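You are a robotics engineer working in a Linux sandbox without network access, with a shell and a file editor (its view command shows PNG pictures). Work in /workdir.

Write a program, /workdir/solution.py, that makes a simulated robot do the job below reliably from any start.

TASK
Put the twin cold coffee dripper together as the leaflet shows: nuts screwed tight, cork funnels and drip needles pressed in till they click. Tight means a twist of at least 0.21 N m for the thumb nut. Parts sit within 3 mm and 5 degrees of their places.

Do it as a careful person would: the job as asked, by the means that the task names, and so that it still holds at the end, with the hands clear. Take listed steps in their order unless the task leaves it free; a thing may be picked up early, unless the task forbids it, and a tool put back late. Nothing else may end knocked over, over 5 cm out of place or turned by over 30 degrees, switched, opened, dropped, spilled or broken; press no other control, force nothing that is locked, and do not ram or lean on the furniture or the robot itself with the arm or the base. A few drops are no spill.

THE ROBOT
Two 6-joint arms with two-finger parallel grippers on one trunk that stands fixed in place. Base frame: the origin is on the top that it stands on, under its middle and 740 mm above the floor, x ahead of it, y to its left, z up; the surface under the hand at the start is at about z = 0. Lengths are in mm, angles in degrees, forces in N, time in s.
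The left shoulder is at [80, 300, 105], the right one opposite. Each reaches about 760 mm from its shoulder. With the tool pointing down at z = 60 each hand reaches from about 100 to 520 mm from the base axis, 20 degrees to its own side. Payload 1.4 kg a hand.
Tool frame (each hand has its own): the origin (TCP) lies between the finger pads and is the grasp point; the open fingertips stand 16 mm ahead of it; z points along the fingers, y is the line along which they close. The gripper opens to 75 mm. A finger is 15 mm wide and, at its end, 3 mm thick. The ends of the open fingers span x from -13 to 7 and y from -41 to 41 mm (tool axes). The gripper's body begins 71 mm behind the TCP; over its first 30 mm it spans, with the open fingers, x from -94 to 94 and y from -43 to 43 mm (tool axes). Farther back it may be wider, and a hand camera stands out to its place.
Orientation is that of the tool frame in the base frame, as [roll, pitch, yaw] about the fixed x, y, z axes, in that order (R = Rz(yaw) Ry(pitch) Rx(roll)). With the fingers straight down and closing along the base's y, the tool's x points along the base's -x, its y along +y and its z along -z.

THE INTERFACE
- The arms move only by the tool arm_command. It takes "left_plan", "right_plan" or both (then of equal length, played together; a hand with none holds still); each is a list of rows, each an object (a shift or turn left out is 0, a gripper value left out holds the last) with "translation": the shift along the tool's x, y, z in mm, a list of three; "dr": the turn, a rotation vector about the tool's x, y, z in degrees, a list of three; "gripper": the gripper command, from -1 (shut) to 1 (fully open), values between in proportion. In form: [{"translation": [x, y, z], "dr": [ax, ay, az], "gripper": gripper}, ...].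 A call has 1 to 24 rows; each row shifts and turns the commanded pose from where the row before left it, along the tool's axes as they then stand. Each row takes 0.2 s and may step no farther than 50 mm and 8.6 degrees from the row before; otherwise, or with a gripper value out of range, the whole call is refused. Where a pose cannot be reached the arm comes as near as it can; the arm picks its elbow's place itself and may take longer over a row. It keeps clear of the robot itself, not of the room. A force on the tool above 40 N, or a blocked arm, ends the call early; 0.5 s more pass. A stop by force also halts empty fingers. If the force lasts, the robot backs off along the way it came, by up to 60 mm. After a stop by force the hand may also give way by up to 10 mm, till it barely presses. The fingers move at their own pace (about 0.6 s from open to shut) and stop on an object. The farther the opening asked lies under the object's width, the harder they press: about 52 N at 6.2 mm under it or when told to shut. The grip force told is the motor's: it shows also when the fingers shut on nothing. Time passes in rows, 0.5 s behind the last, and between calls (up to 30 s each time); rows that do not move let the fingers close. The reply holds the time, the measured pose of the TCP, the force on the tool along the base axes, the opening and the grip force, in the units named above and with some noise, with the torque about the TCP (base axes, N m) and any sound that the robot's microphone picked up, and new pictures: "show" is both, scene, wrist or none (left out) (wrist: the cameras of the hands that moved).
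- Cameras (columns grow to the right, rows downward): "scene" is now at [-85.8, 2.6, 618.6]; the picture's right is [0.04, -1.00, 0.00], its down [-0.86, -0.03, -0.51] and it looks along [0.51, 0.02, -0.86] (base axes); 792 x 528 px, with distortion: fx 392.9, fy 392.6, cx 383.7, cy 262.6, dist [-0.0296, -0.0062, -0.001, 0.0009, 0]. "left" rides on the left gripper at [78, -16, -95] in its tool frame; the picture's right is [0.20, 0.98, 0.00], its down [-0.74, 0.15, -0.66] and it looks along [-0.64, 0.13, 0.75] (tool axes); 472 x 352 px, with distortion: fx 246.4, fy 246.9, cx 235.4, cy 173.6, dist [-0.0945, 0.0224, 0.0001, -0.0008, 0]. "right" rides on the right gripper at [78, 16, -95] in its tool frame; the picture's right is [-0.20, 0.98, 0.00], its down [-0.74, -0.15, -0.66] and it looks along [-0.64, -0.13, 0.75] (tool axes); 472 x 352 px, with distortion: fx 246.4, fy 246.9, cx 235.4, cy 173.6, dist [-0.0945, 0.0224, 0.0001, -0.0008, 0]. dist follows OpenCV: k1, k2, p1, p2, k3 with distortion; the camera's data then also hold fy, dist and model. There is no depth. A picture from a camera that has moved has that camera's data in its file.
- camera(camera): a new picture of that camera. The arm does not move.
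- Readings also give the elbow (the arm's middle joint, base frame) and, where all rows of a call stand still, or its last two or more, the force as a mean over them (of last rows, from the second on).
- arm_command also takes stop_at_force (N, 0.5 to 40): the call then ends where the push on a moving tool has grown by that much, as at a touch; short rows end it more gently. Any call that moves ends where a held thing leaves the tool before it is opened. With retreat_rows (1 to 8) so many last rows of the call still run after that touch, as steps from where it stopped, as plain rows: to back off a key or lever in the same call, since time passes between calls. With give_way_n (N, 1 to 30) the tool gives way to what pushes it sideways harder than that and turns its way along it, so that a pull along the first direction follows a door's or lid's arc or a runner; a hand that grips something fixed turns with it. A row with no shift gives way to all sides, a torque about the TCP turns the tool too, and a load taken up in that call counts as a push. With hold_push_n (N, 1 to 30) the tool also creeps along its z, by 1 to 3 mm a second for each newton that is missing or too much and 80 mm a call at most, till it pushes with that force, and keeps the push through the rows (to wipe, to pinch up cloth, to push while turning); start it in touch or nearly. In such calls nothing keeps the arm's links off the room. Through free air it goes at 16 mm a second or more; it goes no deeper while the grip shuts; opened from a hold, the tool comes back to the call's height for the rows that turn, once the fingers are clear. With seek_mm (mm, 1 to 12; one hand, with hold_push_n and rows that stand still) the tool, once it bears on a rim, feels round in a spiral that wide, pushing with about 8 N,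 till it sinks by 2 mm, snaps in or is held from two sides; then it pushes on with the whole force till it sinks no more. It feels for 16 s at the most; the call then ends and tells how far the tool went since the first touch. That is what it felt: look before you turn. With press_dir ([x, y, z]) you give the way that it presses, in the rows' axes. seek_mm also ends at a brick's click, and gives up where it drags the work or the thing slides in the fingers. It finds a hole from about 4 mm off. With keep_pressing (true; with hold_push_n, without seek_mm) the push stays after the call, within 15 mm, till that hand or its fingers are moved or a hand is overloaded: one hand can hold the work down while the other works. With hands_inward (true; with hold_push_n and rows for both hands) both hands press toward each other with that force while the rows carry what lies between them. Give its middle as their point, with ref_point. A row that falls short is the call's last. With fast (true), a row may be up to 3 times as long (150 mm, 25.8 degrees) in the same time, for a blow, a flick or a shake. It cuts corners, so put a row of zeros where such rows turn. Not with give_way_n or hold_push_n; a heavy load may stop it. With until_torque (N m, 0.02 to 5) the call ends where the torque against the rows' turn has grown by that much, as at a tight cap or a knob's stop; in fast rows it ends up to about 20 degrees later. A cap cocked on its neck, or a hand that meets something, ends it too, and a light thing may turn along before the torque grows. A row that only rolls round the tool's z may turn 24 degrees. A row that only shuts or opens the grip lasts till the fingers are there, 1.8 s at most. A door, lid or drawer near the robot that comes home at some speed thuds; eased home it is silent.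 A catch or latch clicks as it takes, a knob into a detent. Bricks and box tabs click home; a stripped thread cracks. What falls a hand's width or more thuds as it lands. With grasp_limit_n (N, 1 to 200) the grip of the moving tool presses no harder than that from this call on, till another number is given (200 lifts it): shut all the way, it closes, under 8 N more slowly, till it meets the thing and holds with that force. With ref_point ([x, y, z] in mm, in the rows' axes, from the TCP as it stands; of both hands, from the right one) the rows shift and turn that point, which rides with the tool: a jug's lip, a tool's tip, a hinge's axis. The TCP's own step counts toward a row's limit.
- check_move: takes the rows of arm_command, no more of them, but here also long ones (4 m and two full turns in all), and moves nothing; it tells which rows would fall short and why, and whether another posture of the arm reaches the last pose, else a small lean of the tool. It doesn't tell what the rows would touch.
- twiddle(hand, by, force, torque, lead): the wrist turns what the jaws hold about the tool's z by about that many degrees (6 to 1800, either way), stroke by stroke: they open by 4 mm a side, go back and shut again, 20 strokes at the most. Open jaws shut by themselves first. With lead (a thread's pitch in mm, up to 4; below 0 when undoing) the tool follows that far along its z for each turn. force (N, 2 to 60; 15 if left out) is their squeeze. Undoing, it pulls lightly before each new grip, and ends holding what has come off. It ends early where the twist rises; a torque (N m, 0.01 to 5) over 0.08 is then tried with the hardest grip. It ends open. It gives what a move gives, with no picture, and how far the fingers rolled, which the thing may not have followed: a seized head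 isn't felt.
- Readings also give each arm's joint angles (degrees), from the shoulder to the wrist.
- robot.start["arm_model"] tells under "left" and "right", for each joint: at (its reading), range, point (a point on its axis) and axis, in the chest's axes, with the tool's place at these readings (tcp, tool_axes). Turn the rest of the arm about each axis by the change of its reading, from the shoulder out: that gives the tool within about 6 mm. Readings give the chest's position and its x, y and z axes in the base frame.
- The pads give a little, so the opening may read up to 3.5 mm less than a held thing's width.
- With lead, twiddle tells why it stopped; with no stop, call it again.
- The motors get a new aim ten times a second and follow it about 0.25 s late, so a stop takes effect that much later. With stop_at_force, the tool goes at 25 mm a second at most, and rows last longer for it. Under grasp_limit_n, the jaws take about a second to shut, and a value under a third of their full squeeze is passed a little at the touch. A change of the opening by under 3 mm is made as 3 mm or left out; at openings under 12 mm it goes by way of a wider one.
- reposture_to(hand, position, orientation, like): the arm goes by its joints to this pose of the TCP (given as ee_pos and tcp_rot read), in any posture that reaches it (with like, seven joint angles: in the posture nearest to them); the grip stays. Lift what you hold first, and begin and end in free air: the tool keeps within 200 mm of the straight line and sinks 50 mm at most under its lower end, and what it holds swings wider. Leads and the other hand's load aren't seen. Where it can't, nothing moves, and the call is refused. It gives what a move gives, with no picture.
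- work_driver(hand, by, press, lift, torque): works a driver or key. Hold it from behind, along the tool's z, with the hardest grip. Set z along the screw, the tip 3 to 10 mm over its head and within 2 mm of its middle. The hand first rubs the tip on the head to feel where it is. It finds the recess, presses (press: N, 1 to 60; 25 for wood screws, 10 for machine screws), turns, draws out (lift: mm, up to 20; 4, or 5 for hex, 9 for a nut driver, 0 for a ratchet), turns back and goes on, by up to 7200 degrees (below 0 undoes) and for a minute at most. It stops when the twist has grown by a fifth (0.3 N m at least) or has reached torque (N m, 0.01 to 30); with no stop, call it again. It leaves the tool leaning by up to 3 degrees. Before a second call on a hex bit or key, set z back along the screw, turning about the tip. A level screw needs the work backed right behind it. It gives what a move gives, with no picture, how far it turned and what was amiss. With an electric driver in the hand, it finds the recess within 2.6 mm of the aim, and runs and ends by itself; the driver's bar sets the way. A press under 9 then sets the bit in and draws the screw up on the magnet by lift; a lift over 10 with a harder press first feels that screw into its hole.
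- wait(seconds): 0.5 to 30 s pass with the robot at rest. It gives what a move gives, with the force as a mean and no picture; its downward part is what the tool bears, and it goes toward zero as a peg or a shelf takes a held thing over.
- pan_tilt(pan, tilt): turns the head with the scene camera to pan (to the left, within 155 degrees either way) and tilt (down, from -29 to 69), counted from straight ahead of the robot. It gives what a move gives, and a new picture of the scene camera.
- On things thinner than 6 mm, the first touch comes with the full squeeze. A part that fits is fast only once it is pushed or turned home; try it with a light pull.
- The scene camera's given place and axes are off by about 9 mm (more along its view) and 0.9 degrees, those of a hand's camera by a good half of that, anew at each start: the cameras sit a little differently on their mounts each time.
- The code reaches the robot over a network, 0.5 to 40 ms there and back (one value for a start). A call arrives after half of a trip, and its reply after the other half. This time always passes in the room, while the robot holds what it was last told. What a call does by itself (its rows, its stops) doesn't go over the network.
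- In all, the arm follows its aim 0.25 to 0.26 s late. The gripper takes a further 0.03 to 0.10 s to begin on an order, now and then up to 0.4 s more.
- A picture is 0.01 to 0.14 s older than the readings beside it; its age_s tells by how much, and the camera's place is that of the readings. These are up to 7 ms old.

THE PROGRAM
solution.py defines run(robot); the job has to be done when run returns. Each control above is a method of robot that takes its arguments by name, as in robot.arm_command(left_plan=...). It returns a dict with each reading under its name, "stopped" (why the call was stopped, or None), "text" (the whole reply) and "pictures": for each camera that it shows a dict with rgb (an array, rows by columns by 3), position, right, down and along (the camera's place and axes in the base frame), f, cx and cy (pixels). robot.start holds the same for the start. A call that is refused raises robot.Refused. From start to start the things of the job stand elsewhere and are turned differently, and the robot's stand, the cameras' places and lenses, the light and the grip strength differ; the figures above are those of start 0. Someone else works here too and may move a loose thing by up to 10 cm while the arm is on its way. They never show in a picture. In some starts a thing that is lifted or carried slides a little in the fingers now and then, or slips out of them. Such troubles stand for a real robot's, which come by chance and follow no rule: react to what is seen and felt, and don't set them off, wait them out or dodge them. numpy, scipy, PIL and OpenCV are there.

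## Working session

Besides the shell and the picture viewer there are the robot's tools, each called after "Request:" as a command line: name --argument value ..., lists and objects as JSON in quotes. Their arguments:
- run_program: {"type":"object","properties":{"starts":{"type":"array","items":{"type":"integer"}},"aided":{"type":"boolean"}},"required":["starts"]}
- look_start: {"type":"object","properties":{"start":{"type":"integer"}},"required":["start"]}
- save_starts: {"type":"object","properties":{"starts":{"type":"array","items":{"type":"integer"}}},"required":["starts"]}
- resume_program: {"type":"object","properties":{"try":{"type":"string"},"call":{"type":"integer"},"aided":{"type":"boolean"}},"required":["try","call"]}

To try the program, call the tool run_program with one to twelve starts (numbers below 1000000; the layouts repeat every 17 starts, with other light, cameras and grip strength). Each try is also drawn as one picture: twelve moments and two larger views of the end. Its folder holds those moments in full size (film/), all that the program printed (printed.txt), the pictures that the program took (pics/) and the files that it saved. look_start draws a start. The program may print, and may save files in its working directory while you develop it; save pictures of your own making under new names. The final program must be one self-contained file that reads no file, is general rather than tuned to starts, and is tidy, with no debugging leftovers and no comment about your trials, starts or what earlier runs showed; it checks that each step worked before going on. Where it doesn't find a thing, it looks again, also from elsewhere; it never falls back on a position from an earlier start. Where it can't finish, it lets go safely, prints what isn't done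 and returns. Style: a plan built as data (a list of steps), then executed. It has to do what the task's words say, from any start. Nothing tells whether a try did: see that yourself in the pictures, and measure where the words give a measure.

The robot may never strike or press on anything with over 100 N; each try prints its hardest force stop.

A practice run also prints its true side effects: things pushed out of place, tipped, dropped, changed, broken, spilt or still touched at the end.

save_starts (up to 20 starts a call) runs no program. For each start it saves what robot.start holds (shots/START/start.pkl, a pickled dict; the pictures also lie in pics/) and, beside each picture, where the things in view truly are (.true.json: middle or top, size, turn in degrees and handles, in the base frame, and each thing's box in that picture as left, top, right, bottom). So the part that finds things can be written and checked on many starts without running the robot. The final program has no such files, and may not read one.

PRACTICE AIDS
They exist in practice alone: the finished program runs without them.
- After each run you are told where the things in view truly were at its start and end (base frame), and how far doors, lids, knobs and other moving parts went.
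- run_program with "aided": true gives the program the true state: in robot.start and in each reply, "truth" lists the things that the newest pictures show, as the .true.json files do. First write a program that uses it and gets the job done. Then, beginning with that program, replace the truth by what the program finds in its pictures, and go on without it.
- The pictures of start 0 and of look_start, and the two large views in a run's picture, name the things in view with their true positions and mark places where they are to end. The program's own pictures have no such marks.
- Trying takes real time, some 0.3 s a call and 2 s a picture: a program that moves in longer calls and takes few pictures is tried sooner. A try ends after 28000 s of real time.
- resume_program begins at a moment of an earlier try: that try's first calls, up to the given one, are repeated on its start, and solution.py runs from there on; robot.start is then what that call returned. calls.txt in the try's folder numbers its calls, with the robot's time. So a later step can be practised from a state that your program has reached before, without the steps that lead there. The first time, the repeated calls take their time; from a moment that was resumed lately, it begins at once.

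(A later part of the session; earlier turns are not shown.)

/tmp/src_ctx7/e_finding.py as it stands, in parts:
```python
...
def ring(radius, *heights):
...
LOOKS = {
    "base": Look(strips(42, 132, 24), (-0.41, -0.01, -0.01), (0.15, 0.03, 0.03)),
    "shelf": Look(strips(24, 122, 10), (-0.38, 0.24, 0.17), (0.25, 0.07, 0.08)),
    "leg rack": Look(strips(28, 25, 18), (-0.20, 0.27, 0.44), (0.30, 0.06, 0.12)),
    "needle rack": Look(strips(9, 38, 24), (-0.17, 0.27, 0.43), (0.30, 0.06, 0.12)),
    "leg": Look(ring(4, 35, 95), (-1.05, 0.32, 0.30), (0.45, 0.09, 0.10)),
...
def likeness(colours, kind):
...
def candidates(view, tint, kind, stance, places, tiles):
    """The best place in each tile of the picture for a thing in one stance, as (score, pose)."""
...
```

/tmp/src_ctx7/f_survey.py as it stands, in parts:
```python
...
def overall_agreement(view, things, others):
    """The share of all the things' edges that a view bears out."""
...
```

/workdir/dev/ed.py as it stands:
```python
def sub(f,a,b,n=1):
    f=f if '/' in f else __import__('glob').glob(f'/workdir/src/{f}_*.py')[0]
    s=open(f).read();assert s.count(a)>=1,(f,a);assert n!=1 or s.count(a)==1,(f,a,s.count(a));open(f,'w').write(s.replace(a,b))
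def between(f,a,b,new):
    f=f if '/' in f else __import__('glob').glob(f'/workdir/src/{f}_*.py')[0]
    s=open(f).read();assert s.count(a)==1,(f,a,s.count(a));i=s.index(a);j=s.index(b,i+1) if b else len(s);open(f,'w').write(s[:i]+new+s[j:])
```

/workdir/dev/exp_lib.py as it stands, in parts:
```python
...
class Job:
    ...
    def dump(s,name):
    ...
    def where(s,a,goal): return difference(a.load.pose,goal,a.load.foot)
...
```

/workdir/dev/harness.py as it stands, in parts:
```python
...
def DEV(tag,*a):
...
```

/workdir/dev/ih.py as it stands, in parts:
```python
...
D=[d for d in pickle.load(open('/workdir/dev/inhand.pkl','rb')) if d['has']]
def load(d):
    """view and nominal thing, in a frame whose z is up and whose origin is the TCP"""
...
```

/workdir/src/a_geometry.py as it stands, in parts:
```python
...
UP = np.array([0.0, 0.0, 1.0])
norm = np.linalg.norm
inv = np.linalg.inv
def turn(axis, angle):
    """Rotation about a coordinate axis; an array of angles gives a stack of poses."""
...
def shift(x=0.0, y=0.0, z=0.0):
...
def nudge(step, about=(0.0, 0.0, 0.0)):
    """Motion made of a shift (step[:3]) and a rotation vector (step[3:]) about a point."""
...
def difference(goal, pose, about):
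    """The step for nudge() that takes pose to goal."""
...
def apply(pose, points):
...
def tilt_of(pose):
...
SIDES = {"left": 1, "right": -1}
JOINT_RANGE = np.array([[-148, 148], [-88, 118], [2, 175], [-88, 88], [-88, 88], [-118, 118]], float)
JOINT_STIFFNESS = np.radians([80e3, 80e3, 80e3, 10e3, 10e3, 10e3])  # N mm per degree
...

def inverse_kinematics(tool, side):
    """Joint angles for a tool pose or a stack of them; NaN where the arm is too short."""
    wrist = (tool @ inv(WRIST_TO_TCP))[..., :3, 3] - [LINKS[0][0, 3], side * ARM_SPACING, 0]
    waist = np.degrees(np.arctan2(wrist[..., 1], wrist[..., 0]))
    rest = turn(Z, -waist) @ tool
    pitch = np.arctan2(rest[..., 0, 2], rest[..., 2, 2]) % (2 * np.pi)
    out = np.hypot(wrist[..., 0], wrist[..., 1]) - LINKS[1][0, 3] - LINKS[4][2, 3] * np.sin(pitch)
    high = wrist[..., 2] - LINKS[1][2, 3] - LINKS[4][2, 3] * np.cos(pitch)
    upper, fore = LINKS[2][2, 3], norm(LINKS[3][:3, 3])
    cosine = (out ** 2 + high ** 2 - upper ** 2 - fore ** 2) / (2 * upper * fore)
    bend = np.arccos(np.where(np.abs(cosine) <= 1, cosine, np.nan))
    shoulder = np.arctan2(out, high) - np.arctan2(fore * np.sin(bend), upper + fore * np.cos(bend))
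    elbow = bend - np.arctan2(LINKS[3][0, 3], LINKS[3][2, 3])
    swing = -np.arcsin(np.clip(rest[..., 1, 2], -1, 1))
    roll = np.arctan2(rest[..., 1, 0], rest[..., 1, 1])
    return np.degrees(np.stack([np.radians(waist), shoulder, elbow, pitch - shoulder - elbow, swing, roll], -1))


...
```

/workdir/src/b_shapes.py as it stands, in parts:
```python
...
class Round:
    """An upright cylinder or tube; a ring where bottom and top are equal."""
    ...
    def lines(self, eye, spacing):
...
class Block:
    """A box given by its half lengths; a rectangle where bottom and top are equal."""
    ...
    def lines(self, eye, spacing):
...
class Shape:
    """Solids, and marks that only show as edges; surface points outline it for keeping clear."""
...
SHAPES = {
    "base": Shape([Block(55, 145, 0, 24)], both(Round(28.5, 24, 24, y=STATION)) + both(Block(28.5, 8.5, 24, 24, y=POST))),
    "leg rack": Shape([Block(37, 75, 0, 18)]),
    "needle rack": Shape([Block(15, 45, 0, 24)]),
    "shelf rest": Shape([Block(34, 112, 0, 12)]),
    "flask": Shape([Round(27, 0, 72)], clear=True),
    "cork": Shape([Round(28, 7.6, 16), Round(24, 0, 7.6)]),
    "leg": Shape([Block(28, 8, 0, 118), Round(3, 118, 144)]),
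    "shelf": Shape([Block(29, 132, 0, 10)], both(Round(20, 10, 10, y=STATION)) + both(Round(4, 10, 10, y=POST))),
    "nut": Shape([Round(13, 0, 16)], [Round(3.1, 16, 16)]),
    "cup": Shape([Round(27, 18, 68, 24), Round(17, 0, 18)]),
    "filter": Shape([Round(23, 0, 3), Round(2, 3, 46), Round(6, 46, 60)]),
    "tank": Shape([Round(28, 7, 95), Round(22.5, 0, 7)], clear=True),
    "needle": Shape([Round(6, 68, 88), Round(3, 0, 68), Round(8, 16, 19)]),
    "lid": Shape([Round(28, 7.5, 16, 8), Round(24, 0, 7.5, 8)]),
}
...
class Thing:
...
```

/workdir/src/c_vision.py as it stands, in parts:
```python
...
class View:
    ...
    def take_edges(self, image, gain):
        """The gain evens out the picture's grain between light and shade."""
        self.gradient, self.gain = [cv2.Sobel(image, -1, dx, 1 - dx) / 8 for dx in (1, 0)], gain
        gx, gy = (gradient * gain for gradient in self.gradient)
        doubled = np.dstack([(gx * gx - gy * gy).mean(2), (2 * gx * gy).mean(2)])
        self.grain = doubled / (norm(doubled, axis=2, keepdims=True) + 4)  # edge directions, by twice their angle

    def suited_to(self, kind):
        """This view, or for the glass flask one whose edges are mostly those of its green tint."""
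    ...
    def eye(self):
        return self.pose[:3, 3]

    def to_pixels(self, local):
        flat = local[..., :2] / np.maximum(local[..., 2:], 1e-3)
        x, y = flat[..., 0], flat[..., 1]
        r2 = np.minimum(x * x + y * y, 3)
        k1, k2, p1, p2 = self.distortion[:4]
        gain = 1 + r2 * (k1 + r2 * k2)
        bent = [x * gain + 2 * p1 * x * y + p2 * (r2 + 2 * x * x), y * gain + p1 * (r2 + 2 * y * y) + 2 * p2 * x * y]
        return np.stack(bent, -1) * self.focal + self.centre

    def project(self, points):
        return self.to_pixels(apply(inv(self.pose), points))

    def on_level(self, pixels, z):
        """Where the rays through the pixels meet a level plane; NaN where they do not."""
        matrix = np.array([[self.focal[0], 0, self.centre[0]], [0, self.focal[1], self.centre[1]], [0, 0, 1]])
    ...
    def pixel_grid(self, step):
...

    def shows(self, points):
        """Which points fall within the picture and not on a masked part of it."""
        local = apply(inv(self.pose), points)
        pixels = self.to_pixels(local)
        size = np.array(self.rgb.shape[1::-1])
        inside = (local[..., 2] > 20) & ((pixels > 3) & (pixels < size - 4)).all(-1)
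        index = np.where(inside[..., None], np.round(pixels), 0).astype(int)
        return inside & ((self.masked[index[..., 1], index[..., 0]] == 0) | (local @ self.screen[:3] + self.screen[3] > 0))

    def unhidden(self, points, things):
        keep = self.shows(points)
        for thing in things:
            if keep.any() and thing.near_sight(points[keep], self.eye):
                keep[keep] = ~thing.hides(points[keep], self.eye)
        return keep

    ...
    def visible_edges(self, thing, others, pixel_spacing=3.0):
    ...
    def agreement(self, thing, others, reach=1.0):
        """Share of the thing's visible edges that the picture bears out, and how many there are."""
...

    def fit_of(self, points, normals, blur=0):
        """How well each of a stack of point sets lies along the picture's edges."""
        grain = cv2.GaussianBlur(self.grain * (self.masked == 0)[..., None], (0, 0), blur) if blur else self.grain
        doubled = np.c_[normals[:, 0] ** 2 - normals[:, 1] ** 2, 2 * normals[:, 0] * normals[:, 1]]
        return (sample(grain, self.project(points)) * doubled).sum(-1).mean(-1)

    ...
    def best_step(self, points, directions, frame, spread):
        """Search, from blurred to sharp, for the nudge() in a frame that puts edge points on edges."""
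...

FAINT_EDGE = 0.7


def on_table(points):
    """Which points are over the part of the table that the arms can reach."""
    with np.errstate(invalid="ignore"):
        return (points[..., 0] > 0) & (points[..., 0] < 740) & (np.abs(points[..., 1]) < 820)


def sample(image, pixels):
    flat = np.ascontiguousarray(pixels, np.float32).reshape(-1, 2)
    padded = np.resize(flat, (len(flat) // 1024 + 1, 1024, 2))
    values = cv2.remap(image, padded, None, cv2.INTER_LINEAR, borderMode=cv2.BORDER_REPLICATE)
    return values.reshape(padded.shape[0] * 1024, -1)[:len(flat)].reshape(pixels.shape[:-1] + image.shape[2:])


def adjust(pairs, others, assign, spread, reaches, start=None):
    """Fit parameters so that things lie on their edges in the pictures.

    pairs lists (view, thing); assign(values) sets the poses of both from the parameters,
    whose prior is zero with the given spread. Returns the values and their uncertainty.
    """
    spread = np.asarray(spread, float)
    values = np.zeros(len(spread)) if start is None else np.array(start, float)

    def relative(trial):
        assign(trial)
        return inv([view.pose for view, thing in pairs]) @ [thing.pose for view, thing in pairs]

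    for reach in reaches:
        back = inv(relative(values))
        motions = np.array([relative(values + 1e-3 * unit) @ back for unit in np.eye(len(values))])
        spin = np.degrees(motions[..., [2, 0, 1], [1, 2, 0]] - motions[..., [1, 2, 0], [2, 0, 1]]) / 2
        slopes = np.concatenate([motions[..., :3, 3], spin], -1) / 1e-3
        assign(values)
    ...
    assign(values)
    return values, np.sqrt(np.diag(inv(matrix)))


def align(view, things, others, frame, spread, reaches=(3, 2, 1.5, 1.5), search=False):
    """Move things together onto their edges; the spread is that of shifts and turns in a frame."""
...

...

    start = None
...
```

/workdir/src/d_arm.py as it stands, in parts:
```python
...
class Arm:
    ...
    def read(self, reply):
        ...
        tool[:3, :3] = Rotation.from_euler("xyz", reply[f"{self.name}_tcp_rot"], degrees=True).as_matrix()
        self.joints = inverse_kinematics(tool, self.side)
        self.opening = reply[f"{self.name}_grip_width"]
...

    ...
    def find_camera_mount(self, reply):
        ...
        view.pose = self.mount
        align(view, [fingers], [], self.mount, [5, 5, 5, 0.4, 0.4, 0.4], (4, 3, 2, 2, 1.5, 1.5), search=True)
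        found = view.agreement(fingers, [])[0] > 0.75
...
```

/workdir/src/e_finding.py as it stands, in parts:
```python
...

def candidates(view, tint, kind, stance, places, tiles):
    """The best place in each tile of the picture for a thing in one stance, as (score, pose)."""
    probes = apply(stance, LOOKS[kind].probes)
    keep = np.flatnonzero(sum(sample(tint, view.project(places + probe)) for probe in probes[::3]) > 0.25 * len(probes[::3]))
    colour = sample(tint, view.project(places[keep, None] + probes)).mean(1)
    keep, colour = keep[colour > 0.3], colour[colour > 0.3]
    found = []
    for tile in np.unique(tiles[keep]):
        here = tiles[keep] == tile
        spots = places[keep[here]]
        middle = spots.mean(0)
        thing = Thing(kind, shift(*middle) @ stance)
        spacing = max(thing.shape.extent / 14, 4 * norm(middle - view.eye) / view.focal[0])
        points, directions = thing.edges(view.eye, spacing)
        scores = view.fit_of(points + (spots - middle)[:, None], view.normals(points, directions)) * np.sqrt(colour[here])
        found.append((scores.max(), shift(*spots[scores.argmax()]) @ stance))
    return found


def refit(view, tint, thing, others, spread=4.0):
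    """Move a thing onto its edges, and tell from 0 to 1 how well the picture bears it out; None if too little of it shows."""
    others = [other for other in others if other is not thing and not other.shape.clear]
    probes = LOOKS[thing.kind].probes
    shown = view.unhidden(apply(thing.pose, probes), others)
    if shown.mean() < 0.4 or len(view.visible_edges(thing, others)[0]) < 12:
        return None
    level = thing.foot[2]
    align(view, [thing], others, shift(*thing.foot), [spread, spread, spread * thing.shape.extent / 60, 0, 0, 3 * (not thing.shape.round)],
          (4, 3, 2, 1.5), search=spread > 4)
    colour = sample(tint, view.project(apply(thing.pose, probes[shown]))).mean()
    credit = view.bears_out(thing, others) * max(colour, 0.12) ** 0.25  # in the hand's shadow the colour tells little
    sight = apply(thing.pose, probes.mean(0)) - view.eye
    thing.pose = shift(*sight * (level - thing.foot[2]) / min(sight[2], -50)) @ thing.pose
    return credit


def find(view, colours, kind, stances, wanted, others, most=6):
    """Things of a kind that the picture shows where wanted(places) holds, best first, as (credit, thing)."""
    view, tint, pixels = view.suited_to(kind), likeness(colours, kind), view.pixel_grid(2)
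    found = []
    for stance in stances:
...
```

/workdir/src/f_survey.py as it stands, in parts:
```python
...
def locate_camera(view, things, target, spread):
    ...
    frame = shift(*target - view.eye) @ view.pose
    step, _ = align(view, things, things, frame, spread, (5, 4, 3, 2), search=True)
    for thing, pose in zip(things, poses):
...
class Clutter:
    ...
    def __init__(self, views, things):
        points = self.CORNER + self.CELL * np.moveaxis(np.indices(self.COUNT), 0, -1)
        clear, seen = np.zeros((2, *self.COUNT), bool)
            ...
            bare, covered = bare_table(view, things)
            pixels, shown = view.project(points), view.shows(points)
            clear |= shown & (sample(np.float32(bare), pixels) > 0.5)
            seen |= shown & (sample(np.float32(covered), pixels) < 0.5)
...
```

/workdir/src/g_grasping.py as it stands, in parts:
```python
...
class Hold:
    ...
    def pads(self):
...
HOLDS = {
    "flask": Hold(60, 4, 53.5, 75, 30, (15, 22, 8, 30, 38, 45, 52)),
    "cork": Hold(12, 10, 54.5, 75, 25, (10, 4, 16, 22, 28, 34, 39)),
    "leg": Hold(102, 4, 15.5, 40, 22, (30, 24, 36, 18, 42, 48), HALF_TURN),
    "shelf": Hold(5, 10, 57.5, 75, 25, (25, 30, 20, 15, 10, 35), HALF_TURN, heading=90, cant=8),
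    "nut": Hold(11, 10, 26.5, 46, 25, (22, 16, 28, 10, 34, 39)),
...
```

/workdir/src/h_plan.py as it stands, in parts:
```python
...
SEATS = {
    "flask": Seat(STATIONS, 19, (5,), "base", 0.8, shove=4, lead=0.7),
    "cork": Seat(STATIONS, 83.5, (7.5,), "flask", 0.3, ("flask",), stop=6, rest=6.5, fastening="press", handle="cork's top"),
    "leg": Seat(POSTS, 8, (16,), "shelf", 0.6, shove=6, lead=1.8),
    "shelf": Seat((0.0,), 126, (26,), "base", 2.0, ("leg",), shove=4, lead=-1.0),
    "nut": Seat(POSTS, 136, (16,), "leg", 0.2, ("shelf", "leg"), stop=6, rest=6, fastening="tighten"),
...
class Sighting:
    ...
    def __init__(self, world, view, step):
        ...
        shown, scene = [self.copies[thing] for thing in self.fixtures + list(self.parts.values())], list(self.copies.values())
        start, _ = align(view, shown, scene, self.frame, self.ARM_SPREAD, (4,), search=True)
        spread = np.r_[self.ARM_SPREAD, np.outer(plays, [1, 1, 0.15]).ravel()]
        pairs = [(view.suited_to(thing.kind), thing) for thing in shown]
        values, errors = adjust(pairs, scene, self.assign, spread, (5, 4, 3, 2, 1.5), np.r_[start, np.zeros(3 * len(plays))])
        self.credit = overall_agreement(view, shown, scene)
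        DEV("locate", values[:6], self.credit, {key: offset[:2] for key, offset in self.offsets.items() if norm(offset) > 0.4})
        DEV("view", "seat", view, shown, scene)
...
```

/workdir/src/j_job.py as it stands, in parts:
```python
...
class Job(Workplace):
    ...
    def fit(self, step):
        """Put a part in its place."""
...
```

```bash
cd /workdir && ls runs/039_start4/v*search* runs/043_start9/v*search* runs/043_start12/v*search* | tr '\n' ' '; python3 dev/mont.py /tmp/a.png 4 0.5 $(ls runs/039_start4/v*search* | tail -16 | head -4) $(ls runs/043_start12/v*search* | tail -16 | head -4) $(ls runs/043_start9/v*search* | tail -16| head -4); grep FINAL runs/039_start4/log.txt runs/043_start12/log.txt runs/043_start9/log.txt | cut -c1-900
```

```text
runs/039_start4/v019_search.jpg runs/039_start4/v020_search.jpg runs/039_start4/v021_search.jpg runs/039_start4/v022_search.jpg runs/039_start4/v023_search.jpg runs/039_start4/v024_search.jpg runs/039_start4/v025_search.jpg runs/039_start4/v026_search.jpg runs/039_start4/v027_search.jpg runs/039_start4/v028_search.jpg runs/039_start4/v029_search.jpg runs/039_start4/v030_search.jpg runs/039_start4/v031_search.jpg runs/039_start4/v032_search.jpg runs/039_start4/v033_search.jpg runs/039_start4/v034_search.jpg runs/039_start4/v035_search.jpg runs/039_start4/v036_search.jpg runs/039_start4/v037_search.jpg runs/039_start4/v038_search.jpg runs/039_start4/v039_search.jpg runs/039_start4/v040_search.jpg runs/039_start4/v041_search.jpg runs/039_start4/v042_search.jpg runs/039_start4/v043_search.jpg runs/039_start4/v044_search.jpg runs/039_start4/v045_search.jpg runs/039_start4/v046_search.jpg runs/039_start4/v047_search.jpg runs/039_start4/v048_search.jpg runs/039_start4/v049_search.jpg runs/039_start4/v050_search.jpg runs/039_start4/v051_search.jpg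 runs/039_start4/v052_search.jpg runs/039_start4/v053_search.jpg runs/039_start4/v054_search.jpg runs/039_start4/v055_search.jpg runs/039_start4/v056_search.jpg runs/039_start4/v057_search.jpg runs/039_start4/v058_search.jpg runs/039_start4/v059_search.jpg runs/039_start4/v060_search.jpg runs/039_start4/v061_search.jpg runs/039_start4/v062_search.jpg runs/039_start4/v063_search.jpg runs/039_start4/v064_search.jpg runs/039_start4/v065_search.jpg runs/039_start4/v066_search.jpg runs/039_start4/v067_search.jpg runs/039_start4/v068_search.jpg runs/039_start4/v069_search.jpg runs/039_start4/v070_search.jpg runs/039_start4/v071_search.jpg runs/039_start4/v072_search.jpg runs/039_start4/v073_search.jpg runs/039_start4/v074_search.jpg runs/039_start4/v075_search.jpg runs/039_start4/v076_search.jpg runs/039_start4/v077_search.jpg runs/039_start4/v078_search.jpg runs/039_start4/v079_search.jpg runs/039_start4/v080_search.jpg runs/039_start4/v081_search.jpg runs/039_start4/v082_search.jpg runs/039_start4/v083_search.jpg runs/039_start4/v084_search.jpg runs/039_start4/v085_search.jpg runs/039_start4/v086_search.jpg runs/039_start4/v087_search.jpg runs/039_start4/v088_search.jpg runs/039_start4/v089_search.jpg runs/039_start4/v090_search.jpg runs/039_start4/v091_search.jpg runs/039_start4/v092_search.jpg runs/039_start4/v093_search.jpg runs/039_start4/v094_search.jpg runs/039_start4/v095_search.jpg runs/043_start12/v010_search.jpg runs/043_start12/v011_search.jpg runs/043_start12/v022_search.jpg runs/043_start12/v023_search.jpg runs/043_start12/v024_search.jpg runs/043_start12/v025_search.jpg runs/043_start12/v026_search.jpg runs/043_start12/v027_search.jpg runs/043_start12/v028_search.jpg runs/043_start12/v029_search.jpg runs/043_start12/v030_search.jpg runs/043_start12/v031_search.jpg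 runs/043_start12/v032_search.jpg runs/043_start12/v033_search.jpg runs/043_start12/v034_search.jpg runs/043_start12/v035_search.jpg runs/043_start9/v008_search.jpg runs/043_start9/v009_search.jpg runs/043_start9/v010_search.jpg runs/043_start9/v164_search.jpg runs/043_start9/v165_search.jpg runs/043_start9/v166_search.jpg runs/043_start9/v167_search.jpg runs/043_start9/v168_search.jpg runs/043_start9/v169_search.jpg runs/043_start9/v170_search.jpg runs/043_start9/v171_search.jpg runs/043_start9/v172_search.jpg runs/043_start9/v173_search.jpg runs/043_start9/v174_search.jpg runs/043_start9/v175_search.jpg runs/043_start9/v176_search.jpg runs/043_start9/v177_search.jpg runs/043_start9/v178_search.jpg runs/043_start12/log.txt:FINAL [('shelf', [245.0, 70.0, 17.0], 0), ('leg', [490.0, 120.0, 76.0], 0), ('flask', [467.0, 354.0, 27.0], 90), ('cup', [207.0, 459.0, 34.0], 0), ('filter', [406.0, 339.0, 30.0], 0), ('tank', [568.0, 444.0, 48.0], 0), ('lid', [481.0, 196.0, 8.0], 0), ('leg', [490.0, 20.0, 76.0], 0), ('flask', [369.0, 121.0, 55.0], 0), ('cup', [508.0, -236.0, 34.0], 0), ('filter', [106.0, -88.0, 30.0], 0), ('tank', [414.0, -224.0, 48.0], 0), ('lid', [159.0, -193.0, 8.0], 0), ('cork', [161.0, 258.0, 8.0], 0), ('nut', [158.0, 170.0, 8.0], 0), ('needle', [230.0, -117.0, 52.0], 0)]
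runs/043_start9/log.txt:FINAL [('shelf', [370.0, 269.0, 131.0], 0), ('leg', [370.0, 385.0, 80.0], 0), ('flask', [369.0, 221.0, 55.0], 0), ('cup', [282.0, 438.0, 30.0], 74), ('filter', [490.0, 402.0, 30.0], 0), ('tank', [337.0, 571.0, 48.0], 0), ('lid', [628.0, 606.0, 8.0], 0), ('leg', [370.0, 155.0, 80.0], 0), ('flask', [369.0, 320.0, 55.0], 0), ('cup', [370.0, 320.0, 152.0], 0), ('filter', [472.0, 146.0, 30.0], 0), ('tank', [494.0, -27.0, 48.0], 0), ('lid', [464.0, 66.0, 8.0], 0), ('cork', [369.0, 320.0, 92.0], 0), ('nut', [370.0, 385.0, 144.0], 0), ('needle', [230.0, 83.0, 52.0], 0)]
```

View /tmp/a.png

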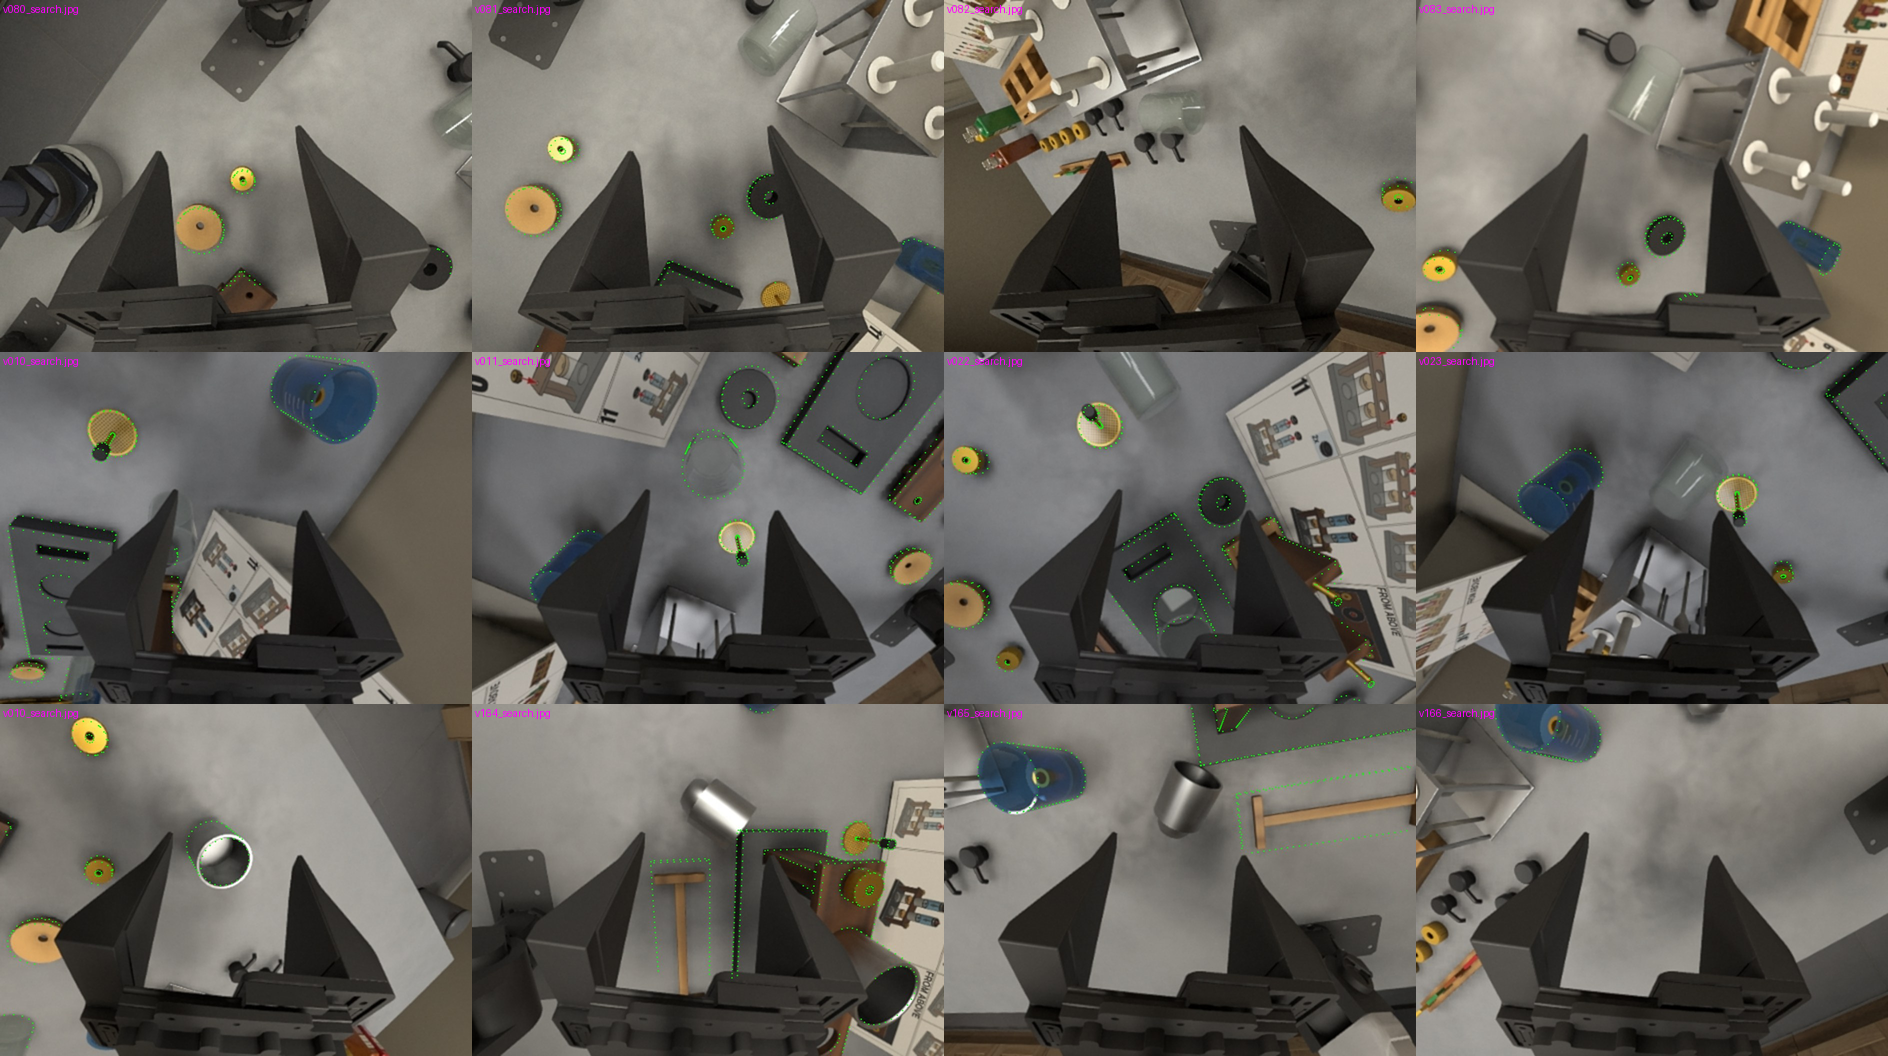

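```bash
cd /workdir && rm -rf /tmp/src_ctx8 && cp -r src /tmp/src_ctx8 && python3 - <<'E'
exec(open('/workdir/dev/ed.py').read())
# ---- geometry
sub('a',"[-88, 118], [2, 175],","[-88, 118], [22, 175],")
sub('a','''def inverse_kinematics(tool, side):
    """Joint angles for a tool pose or a stack of them; NaN where the arm is too short."""''','''def inverse_kinematics(tool, side, slack=0.0):
    """Joint angles for a tool pose or a stack of them; NaN where the arm is too short by more than the slack."""''')
sub('a',"np.arccos(np.where(np.abs(cosine) <= 1, cosine, np.nan))","np.arccos(np.where(np.abs(cosine) <= 1 + slack, np.clip(cosine, -1, 1), np.nan))")
sub('d',"self.joints = inverse_kinematics(tool, self.side)","self.joints = inverse_kinematics(tool, self.side, slack=np.inf)")
# ---- shapes
sub('b','Round(28, 7.6, 16), Round(24, 0, 7.6)','Round(28, 7.6, 16), Round(23, 0, 7.6)')
sub('b','Block(28, 8, 0, 118), Round(3, 118, 144)','Block(27.6, 7.8, 0, 117.5), Round(2.8, 118, 144)')
sub('b','Shape([Round(13, 0, 16)]','Shape([Round(13.3, 0, 16)]')
sub('b','Round(27, 18, 68, 24), Round(17, 0, 18)','Round(27, 18, 68, 23.6), Round(16.2, 0, 18)')
sub('b','Round(23, 0, 3), Round(2, 3, 46), Round(6, 46, 60)','Round(23, 1, 2.6), Round(2.3, 3, 46), Round(6, 46.5, 60)')
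sub('b','Round(28, 7.5, 16, 8), Round(24, 0, 7.5, 8)','Round(28, 7.5, 16, 8), Round(23.6, 0, 7.5, 8)')
sub('b','''        return self.pose[:3, 3]

''','''        return self.pose[:3, 3]

    @property
    def middle(self):
        return apply(self.pose, UP * self.shape.height / 2)

    @property
    def upright(self):
        return tilt_of(self.pose) < 30

    @property
    def directed(self):
        """Whether it shows how the thing is turned on the table."""
        return not (self.shape.round and self.upright)

''')
# ---- vision
between('c','    def shows(self, points):','    def unhidden','''    def spots(self, points):
        """The pixels of points, and which of them fall within the picture and not on a masked part of it."""
        local = apply(inv(self.pose), points)
        pixels = self.to_pixels(local)
        inside = (local[..., 2] > 20) & ((pixels > 3) & (pixels < np.array(self.rgb.shape[1::-1]) - 4)).all(-1)
        index = np.where(inside[..., None], pixels + 0.5, 0).astype(int)
        return pixels, inside & ((self.masked[index[..., 1], index[..., 0]] == 0) | (local @ self.screen[:3] + self.screen[3] > 0))

    def shows(self, points):
        return self.spots(points)[1]

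''')
between('c','    def fit_of(self','FAINT_EDGE = 0.7','''    def alignment(self, points, normals, grain=None):
        """From -1 to 1, how well the picture's edges run across the normals at each of a stack of point sets."""
        pixels, shown = self.spots(points)
        return shown * (sample(self.grain if grain is None else grain, pixels) * doubled(normals)).sum(-1)

    def bears_out(self, thing, others):
        """From 0 to 1, how well a thing's edges match those of the picture in place and direction."""
        points, directions = self.visible_edges(thing, others)
        if not len(points):
            return 0.0
        return max(0.0, self.alignment(points, self.normals(points, directions)).mean()) * np.sqrt(self.agreement(thing, others)[0])

    def support(self, thing, others):
        """How many more points of a thing's edges the picture speaks for than against, allowing them a pixel's play."""
        points, directions = self.visible_edges(thing, others)
        normals, pixels = self.normals(points, directions), self.project(points)
        best = np.max([(sample(self.grain, pixels + step * normals) * doubled(normals)).sum(-1) for step in (-1.2, 0, 1.2)], 0)
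        return (np.clip(1.3 * best, -0.3, 1) - 0.4).sum()

    def rate(self, points, directions, frame, steps, blur):
        """How well edge points lie on the blurred edges of the picture after each of some steps for nudge() in a frame."""
        grain = cv2.GaussianBlur(self.grain * ((self.masked == 0) | (blur < 1.2))[..., None], (0, 0), blur)
        normals, local, rates = self.normals(points, directions), apply(inv(frame), points), []
        for some in np.array_split(steps, len(steps) // 200 + 1):
            turns = frame[:3, :3] @ Rotation.from_rotvec(some[:, 3:], degrees=True).as_matrix()
            moved = local @ turns.transpose(0, 2, 1) + apply(frame, some[:, :3])[:, None]
            rates.append(self.alignment(moved, normals, grain).sum(1))
        return np.concatenate(rates)


''')
sub('c','''def on_table(points):''','''def doubled(normals):
    return np.c_[normals[:, 0] ** 2 - normals[:, 1] ** 2, 2 * normals[:, 0] * normals[:, 1]]


def on_table(points):''')
sub('c',"""        doubled = np.dstack([(gx * gx - gy * gy).mean(2), (2 * gx * gy).mean(2)])
        self.grain = doubled / (norm(doubled, axis=2, keepdims=True) + 4)""","""        tensor = np.dstack([(gx * gx - gy * gy).mean(2), (2 * gx * gy).mean(2)])
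        self.grain = tensor / (norm(tensor, axis=2, keepdims=True) + 4)""")
between('c','def align(view','','''def best_step(views, things, others, frame, spread):
    """Search, from blurred to sharp, for the nudge() in a frame that puts the things' edges on those of the pictures."""
    edges = [np.vstack([np.hstack(view.visible_edges(thing, others, 5)) for thing in things]) for view in views]
    edges = [lines[::len(lines) // 350 + 1] for lines in edges]
    random, count = np.random.default_rng(0), min(2500, 12 ** np.count_nonzero(spread))
    steps = random.normal(size=(count, 6)) * spread
    for blur in (5, 4, 3, 2, 1.5, 1):
        rates = sum(view.rate(lines[:, :3], lines[:, 3:], frame, steps, blur) for view, lines in zip(views, edges))
        best = steps[np.argsort(-rates)[:10 + count // 100]]
        scatter = random.normal(size=(count // 4 + 30, len(best))) @ (best - best.mean(0)) * 0.6 / np.sqrt(len(best))
        jitter = random.normal(size=scatter.shape) * spread * 0.02 * blur
        steps = np.vstack([best, best[random.integers(len(best), size=len(scatter))] + scatter + jitter])
    return best[0] * (rates.max() > 0)


def align(views, things, others, frame, spread, reaches=(3, 2, 1.5, 1.5), search=False):
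    """Move things together onto their edges. The spread is that of shifts and turns in a frame; the step made there is returned."""
    poses, spread = [thing.pose for thing in things], np.asarray(spread, float)

    def assign(step):
        for thing, pose in zip(things, poses):
            thing.pose = frame @ nudge(step) @ inv(frame) @ pose

    start = best_step(views, things, others, frame, spread) if search else None
    return adjust([(view, thing) for view in views for thing in things], others, assign, np.maximum(spread, 1e-3), reaches, start)
''')
sub('c',"whose prior is zero with the given spread. Returns the values and their uncertainty.","whose prior is zero with the given spread. Returns their values.")
sub('c',"    return values, np.sqrt(np.diag(inv(matrix)))","    return values")
sub('d',"align(view, [fingers]","align([view], [fingers]")
sub('f',"step, _ = align(view, things,","step = align([view], things,")
sub('f',"""            pixels, shown = view.project(points), view.shows(points)
""","""            pixels, shown = view.spots(points)
""")
sub('f',"points = self.CORNER + self.CELL * np.moveaxis(np.indices(self.COUNT), 0, -1)","points = self.CORNER + self.CELL * np.moveaxis(np.indices(self.COUNT), 0, -1)")
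sub('h',"start, _ = align(view, shown,","start = align([view], shown,")
sub('h',"values, errors = adjust(pairs, scene, self.assign, spread, (5, 4, 3, 2, 1.5), np.r_[start, np.zeros(3 * len(plays))])\n        self.credit = overall_agreement(view, shown, scene)\n        DEV(\"locate\", values[:6], self.credit,",
 "adjust(pairs, scene, self.assign, spread, (5, 4, 3, 2, 1.5), np.r_[start, np.zeros(3 * len(plays))])\n        DEV(\"locate\", difference(self.common, np.eye(4), self.frame[:3, 3]), overall_agreement(view, shown, scene),")
# ---- finding
between('e','def candidates(','','''def candidates(view, tint, kind, stance, places, tiles):
    """The best place in each tile of the picture for a thing in one stance, as (score, pose)."""
    probes = apply(stance, LOOKS[kind].probes)
    keep = np.flatnonzero(sum(sample(tint, view.project(places + probe)) for probe in probes[::3]) > 0.25 * len(probes[::3]))
    colour = sample(tint, view.project(places[keep, None] + probes)).mean(1)
    keep, colour = keep[colour > 0.3], colour[colour > 0.3]
    found = []
    for tile in np.unique(tiles[keep]):
        here = tiles[keep] == tile
        spots = places[keep[here]]
        middle = spots.mean(0)
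        thing = Thing(kind, shift(*middle) @ stance)
        spacing = max(thing.shape.extent / 14, 4 * norm(middle - view.eye) / view.focal[0])
        points, directions = thing.edges(view.eye, spacing)
        scores = view.alignment(points + (spots - middle)[:, None], view.normals(points, directions)).mean(1) * np.sqrt(colour[here])
        found.append((scores.max(), shift(*spots[scores.argmax()]) @ stance))
    return found


def credit_for(view, tint, thing, others):
    """From 0 to 1, how well a picture bears a thing out; None if too little of it shows."""
    probes = apply(thing.pose, LOOKS[thing.kind].probes)
    shown = view.unhidden(probes, others)
    if shown.mean() < 0.4 or len(view.visible_edges(thing, others)[0]) < 12:
        return None
    colour = sample(tint, view.project(probes[shown])).mean()
    return view.bears_out(thing, others) * max(colour, 0.12) ** 0.25  # in the hand's shadow the colour tells little


def opaque(things, but=None):
    return [thing for thing in things if thing is not but and not thing.shape.clear]


def refit(view, tint, thing, others, spread=4.0):
    """Move a thing onto its edges, keeping its level, and tell its credit."""
    others, level = opaque(others, thing), thing.foot[2]
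    if credit_for(view, tint, thing, others) is None:
        return None
    align([view], [thing], others, shift(*thing.middle), [spread, spread, min(spread * thing.shape.extent / 60, 5), 0, 0, 3 * thing.directed],
          (4, 3, 2, 1.5), search=spread > 4)
    credit, sight = credit_for(view, tint, thing, others), thing.middle - view.eye
    thing.pose = shift(*(level - thing.foot[2]) * np.r_[sight[:2] / min(sight[2], -0.5 * norm(sight)), 1]) @ thing.pose
    return credit


def find(view, colours, kind, stances, wanted, others, most=6):
    """Things of a kind that the picture shows with their middles where wanted() holds, best first, as (credit, thing)."""
    view, tint = view.suited_to(kind), likeness(colours, kind)
    pixels = view.pixel_grid(2)
    pixels = pixels[sample(cv2.dilate(tint, np.ones((15, 15))), pixels) > 0.2]
    found, levels = [], {}
    for stance in stances if len(pixels) else ():
        middle = apply(stance, LOOKS[kind].probes.mean(0)).round()
        if middle[2] not in levels:
            middles = view.on_level(pixels, middle[2])
            keep = on_table(middles)
            keep[keep] = wanted(middles[keep]) & view.shows(middles[keep])
            levels[middle[2]] = middles[keep], (pixels[keep] // 48) @ [1, 100]
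        middles, tiles = levels[middle[2]]
        found += candidates(view, tint, kind, stance, middles - middle, tiles)
    things = []
    for score, pose in sorted(found, key=lambda item: -item[0]):
        if len(things) < most and all(norm(pose[:3, 3] - thing.foot) > 15 for thing in things):
            things.append(Thing(kind, pose))
    return sorted([(refit(view, tint, thing, others) or 0.0, thing) for thing in things], key=lambda item: -item[0])


def pinpoint(views, thing, others):
    """The pose of a thing in terms of the arm that took some pictures of it, whose idea of the table's level may be off."""
    seen = copy(thing)
    align([view.suited_to(thing.kind) for view in views], [seen], [other for other in others if other is not thing],
          shift(*thing.middle), [3, 3, 1.2, 0, 0, 2 * thing.directed], (4, 3, 2, 1.5))
    DEV("pinpoint", seen.foot - thing.foot)
    return seen.pose


# ---------------------------------------------------------------------------
# Things that have fallen, or have slid between the fingers
# ---------------------------------------------------------------------------
FALLEN_TILTS = {"flask": (90,), "leg": (90,), "nut": (90,), "cup": (74, 90), "filter": (107,), "tank": (90,), "needle": (91.5,)}


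def resting(kind, tilt, yaw, level=0.0):
    """The pose of a thing that rests on a level, with its middle over the origin."""
    thing = Thing(kind, turn(Z, yaw) @ turn(X, tilt))
    return shift(*-thing.middle[:2], level - apply(thing.pose, thing.shape.surface)[:, 2].min() * (tilt > 0)) @ thing.pose


def all_stances(kind, level):
    """The ways in which a thing may have come to rest."""
    shape = SHAPES[kind]
    step = 5 if shape.extent > 100 else 10
    return ([resting(kind, 0, yaw, level) for yaw in range(0, 1 if shape.round else 180, step)]
            + [resting(kind, tilt, yaw, level) for tilt in FALLEN_TILTS.get(kind, ()) for yaw in range(0, 360, step)])


def closed_end(view, thing):
    """Above zero where a glass vessel is more tinted at its foot, as it is by its bottom, than at its mouth."""
    discs = [apply(thing.pose, np.vstack([ring(radius, z) for radius in (5, 10, 15, 19)])) for z in (1, thing.shape.height - 1)]
    if not all(view.shows(disc).mean() > 0.5 for disc in discs):
        return 0.0
    colours, tint = view.colours([])[..., 1:], np.array(LOOKS[thing.kind].colour[1:])
    foot, mouth = (np.median(sample(colours, view.project(disc[view.shows(disc)])) @ tint) / (tint @ tint) for disc in discs)
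    return foot - mouth


def fit_freely(views, thing, others):
    """A copy of a thing in the pose, however tilted, that fits some pictures best; a lying one may also be the other way round."""
    views, frame, trials = [view.suited_to(thing.kind) for view in views], shift(*thing.middle), []
    for yaw in (0,) if thing.upright else (0, 180):
        for spread in ([3, 3, 2, 2, 2, 4], [6, 6, 8, 8, 8, 6]):
            trial = Thing(thing.kind, frame @ turn(Z, yaw) @ inv(frame) @ thing.pose)
            align(views, [trial], others, frame, np.minimum(spread, 700 / thing.shape.extent), (4, 3, 2, 1.5), search=True)
            trials.append(trial)
    return max(trials, key=lambda trial: sum(view.support(trial, others) + 40 * trial.shape.clear * closed_end(view, trial) for view in views))


def find_slide(view, thing, pads, others):
    """A copy of a held thing where it would be had it slid down or swung between the pads, and what speaks for that."""
    view, axis, across = view.suited_to(thing.kind), thing.pose[:3, 2], pads[:3, 1]
    frame = shift(*pads[:3, 3])
    frame[:3, :3] = Rotation.from_matrix(np.c_[np.cross(across, axis), across, axis]).as_matrix()
    reach = min(34, thing.shape.height + 6 - (pads[:3, 3] - thing.foot) @ axis)
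    steps = np.array([(aside, 0, -down, 0, swing, 0) for aside in (-2, 0, 2) for down in np.arange(-4, max(reach, 4)) for swing in range(-14, 15, 2)])
    rates = view.rate(*thing.edges(view.eye, np.clip(thing.shape.extent / 50, 1.2, 3)), frame, steps, 1.0)

    def slight(step):
        return (np.abs(step[..., 2]) < 2.8) & (np.abs(step[..., 4]) < 3.5)

    def fitted(choice):
        start = steps[np.where(choice, rates, -np.inf).argmax()]
        choice &= norm((steps - start) / [5, 1, 3, 1, 5, 1], axis=1) > 1
        trial = Thing(thing.kind, frame @ nudge(start) @ inv(frame) @ thing.pose)
        step = start + align([view], [trial], others, frame, [0.6, 0.5, 0.6, 0.5, 1, 0.5], (2, 1.5))
        return view.support(trial, others), step, trial

    steady, others_left = fitted(slight(steps)), ~slight(steps)
    support, step, slid = max((fitted(others_left) for _ in range(3)), key=lambda fit: fit[0])
    DEV("inhand", steady[1], steady[0], step, support)
    return slid, 0.0 if slight(step) else support - steady[0]
''')
E
cat > dev/ih5.py <<'E'
exec(open('/workdir/dev/ih.py').read())
REAL={('043_start13',5),('043_start15',6),('043_start10',14),('043_start10',15),('043_start16',2),('043_start10',9),('043_start9',6),('043_start11',6),('043_start5',2),('039_start7',20)}
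out=[];t0=time.time();part=int(sys.argv[1]);rng=np.random.default_rng(part)
for i,d in enumerate(D):
    if d['k']>2 or i%2!=part: continue
    v,t,T=load(d);real=(d['run'].split('/')[-1],d['carry']) in REAL;hold=HOLDS[t.kind];pads=T@shift(*hold.pads)
    frame=pads.copy();y=frame[:3,1];z=t.pose[:3,2];frame[:3,:3]=Rotation.from_matrix(np.c_[np.cross(y,z),y,z]).as_matrix()
    def off(x): return difference(inv(frame)@x.pose,inv(frame)@t.pose,apply(inv(frame),t.foot))
    s,g=find_slide(v,t,pads,[]);out.append((i,real,None,g,off(s)))
    if not real:
        reach=min(25,t.shape.height-hold.height+3);sl=np.array([0,0,-rng.uniform(0,reach),0,np.clip(rng.normal(0,6),-12,12),0])
        t2=Thing(t.kind,frame@inv(nudge(sl))@inv(frame)@t.pose);s,g=find_slide(v,t2,pads,[]);out.append((i,real,(sl,off(t2)),g,off(s)))
pickle.dump(out,open(f'/tmp/ih5_{part}.pkl','wb'));print(time.time()-t0,len(out))
E
cat > /tmp/an.py <<'E'
exec(open('/workdir/dev/ih.py').read())
out=sum([pickle.load(open(f'/tmp/ih5_{p}.pkl','rb')) for p in (0,1)],[])
for kind in SEATS:
    rows=[(D[i],*r) for i,*r in out if D[i]['kind']==kind]
    fa=sorted([g for d,real,syn,g,e in rows if not real and syn is None])[::-1]
    S=[(g,e,syn) for d,real,syn,g,e in rows if syn is not None and (abs(syn[0][2])>4 or abs(syn[0][4])>5)]
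    print(kind,len(fa),'false',np.round(fa[:7]),'gains 5,10,25,50%',np.percentile([s[0] for s in S],[5,10,25,50]).round(),'err90',np.percentile([np.abs(s[1])[[0,2,4]] for s in S if s[0]>5],90,0))
    for d,real,syn,g,e in rows:
        if real and d['k']: print('      real',d['run'][-11:],d['carry'],d['k'],round(g),e[[0,2,4]],d['dz'] and round(d['dz']),d['tilt'],d['btilt'])
E
export OMP_NUM_THREADS=1 OPENBLAS_NUM_THREADS=1; (python3 dev/ih5.py 0 & python3 dev/ih5.py 1; wait); python3 /tmp/an.py
```

```text
58.19255709648132 651
63.707136154174805 684
flask 109 false [17. 13. 12.  9.  7.  3.  3.] gains 5,10,25,50% [ 2.  7. 15. 27.] err90 [4.23 2.57 2.54]
      real 043_start16 2 1 -4 [-3.75  1.11  4.11] 2 6.0 0.3
      real /043_start5 2 1 0 [-4.18  1.2   3.89] -1 3.0 1.0
      real 043_start16 2 2 0 [-4.07  2.09  3.49] 2 6.0 0.3
      real /043_start5 2 2 -1 [-2.74 -0.63  4.2 ] 2 8.0 0.7
cork 102 false [6. 4. 2. 0. 0. 0. 0.] gains 5,10,25,50% [-2.  0.  5. 23.] err90 [2.22 2.21 1.16]
leg 69 false [3. 0. 0. 0. 0. 0. 0.] gains 5,10,25,50% [ 1.  5.  9. 13.] err90 [2.96 3.78 2.43]
      real 043_start11 6 2 0 [ 0.67 -2.88 -1.5 ] 4 0.0 0.5
      real 043_start13 5 1 0 [ 3.73  0.04 -3.46] 4 3.0 0.4
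      real 043_start15 6 2 8 [ 2.08 -7.45 -2.5 ] 9 1.0 0.2
      real /043_start9 6 1 1 [-6.05 -2.95  3.04] 5 2.0 0.2
      real 043_start11 6 1 0 [-0.77  2.66 -0.72] -1 1.0 0.6
      real 043_start13 5 2 0 [ 3.73  1.03 -3.51] 3 3.0 0.3
      real 043_start15 6 1 14 [ 2.45 -7.36 -2.67] 10 1.0 1.3
      real /043_start9 6 2 1 [-5.74 -2.95  2.9 ] 4 2.0 0.1
shelf 36 false [0. 0. 0. 0. 0. 0. 0.] gains 5,10,25,50% [ 79. 102. 123. 144.] err90 [1.5  0.53 0.73]
nut 72 false [11.  8.  8.  7.  7.  7.  6.] gains 5,10,25,50% [0. 1. 4. 6.] err90 [ 2.73  2.97 16.65]
      real 043_start10 9 1 8 [-0.55  3.55 10.07] 4 12.0 1.2
      real 043_start10 9 2 7 [-5.1   3.54 11.63] 4 11.0 0.5
cup 64 false [1. 0. 0. 0. 0. 0. 0.] gains 5,10,25,50% [28. 35. 58. 80.] err90 [1.64 1.14 1.6 ]
filter 60 false [4. 0. 0. 0. 0. 0. 0.] gains 5,10,25,50% [ 1.  3.  7. 18.] err90 [1.34 1.69 0.92]
tank 51 false [24. 23. 18. 13. 10.  9.  8.] gains 5,10,25,50% [19. 29. 39. 52.] err90 [8.45 1.78 7.34]
      real 043_start10 14 1 14 [-12.82   1.21   9.9 ] 0 1.0 0.1
      real 043_start10 15 1 25 [  4.46 -28.37  -1.8 ] 30 1.0 1.1
      real 043_start10 14 2 7 [-11.02   1.55   8.5 ] 0 2.0 0.9
needle 48 false [6. 6. 5. 5. 4. 4. 4.] gains 5,10,25,50% [ 1.  2. 11. 22.] err90 [4.34 1.56 4.61]
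lid 42 false [14.  6.  3.  0.  0.  0.  0.] gains 5,10,25,50% [ 3. 10. 18. 40.] err90 [2.38 1.06 1.18]
      real /039_start7 20 1 0 [ 3.03  1.56 -2.81] 4 11.0 0.4
      real /039_start7 20 2 0 [ 2.31  2.97 -2.16] -2 1.0 0.6
```

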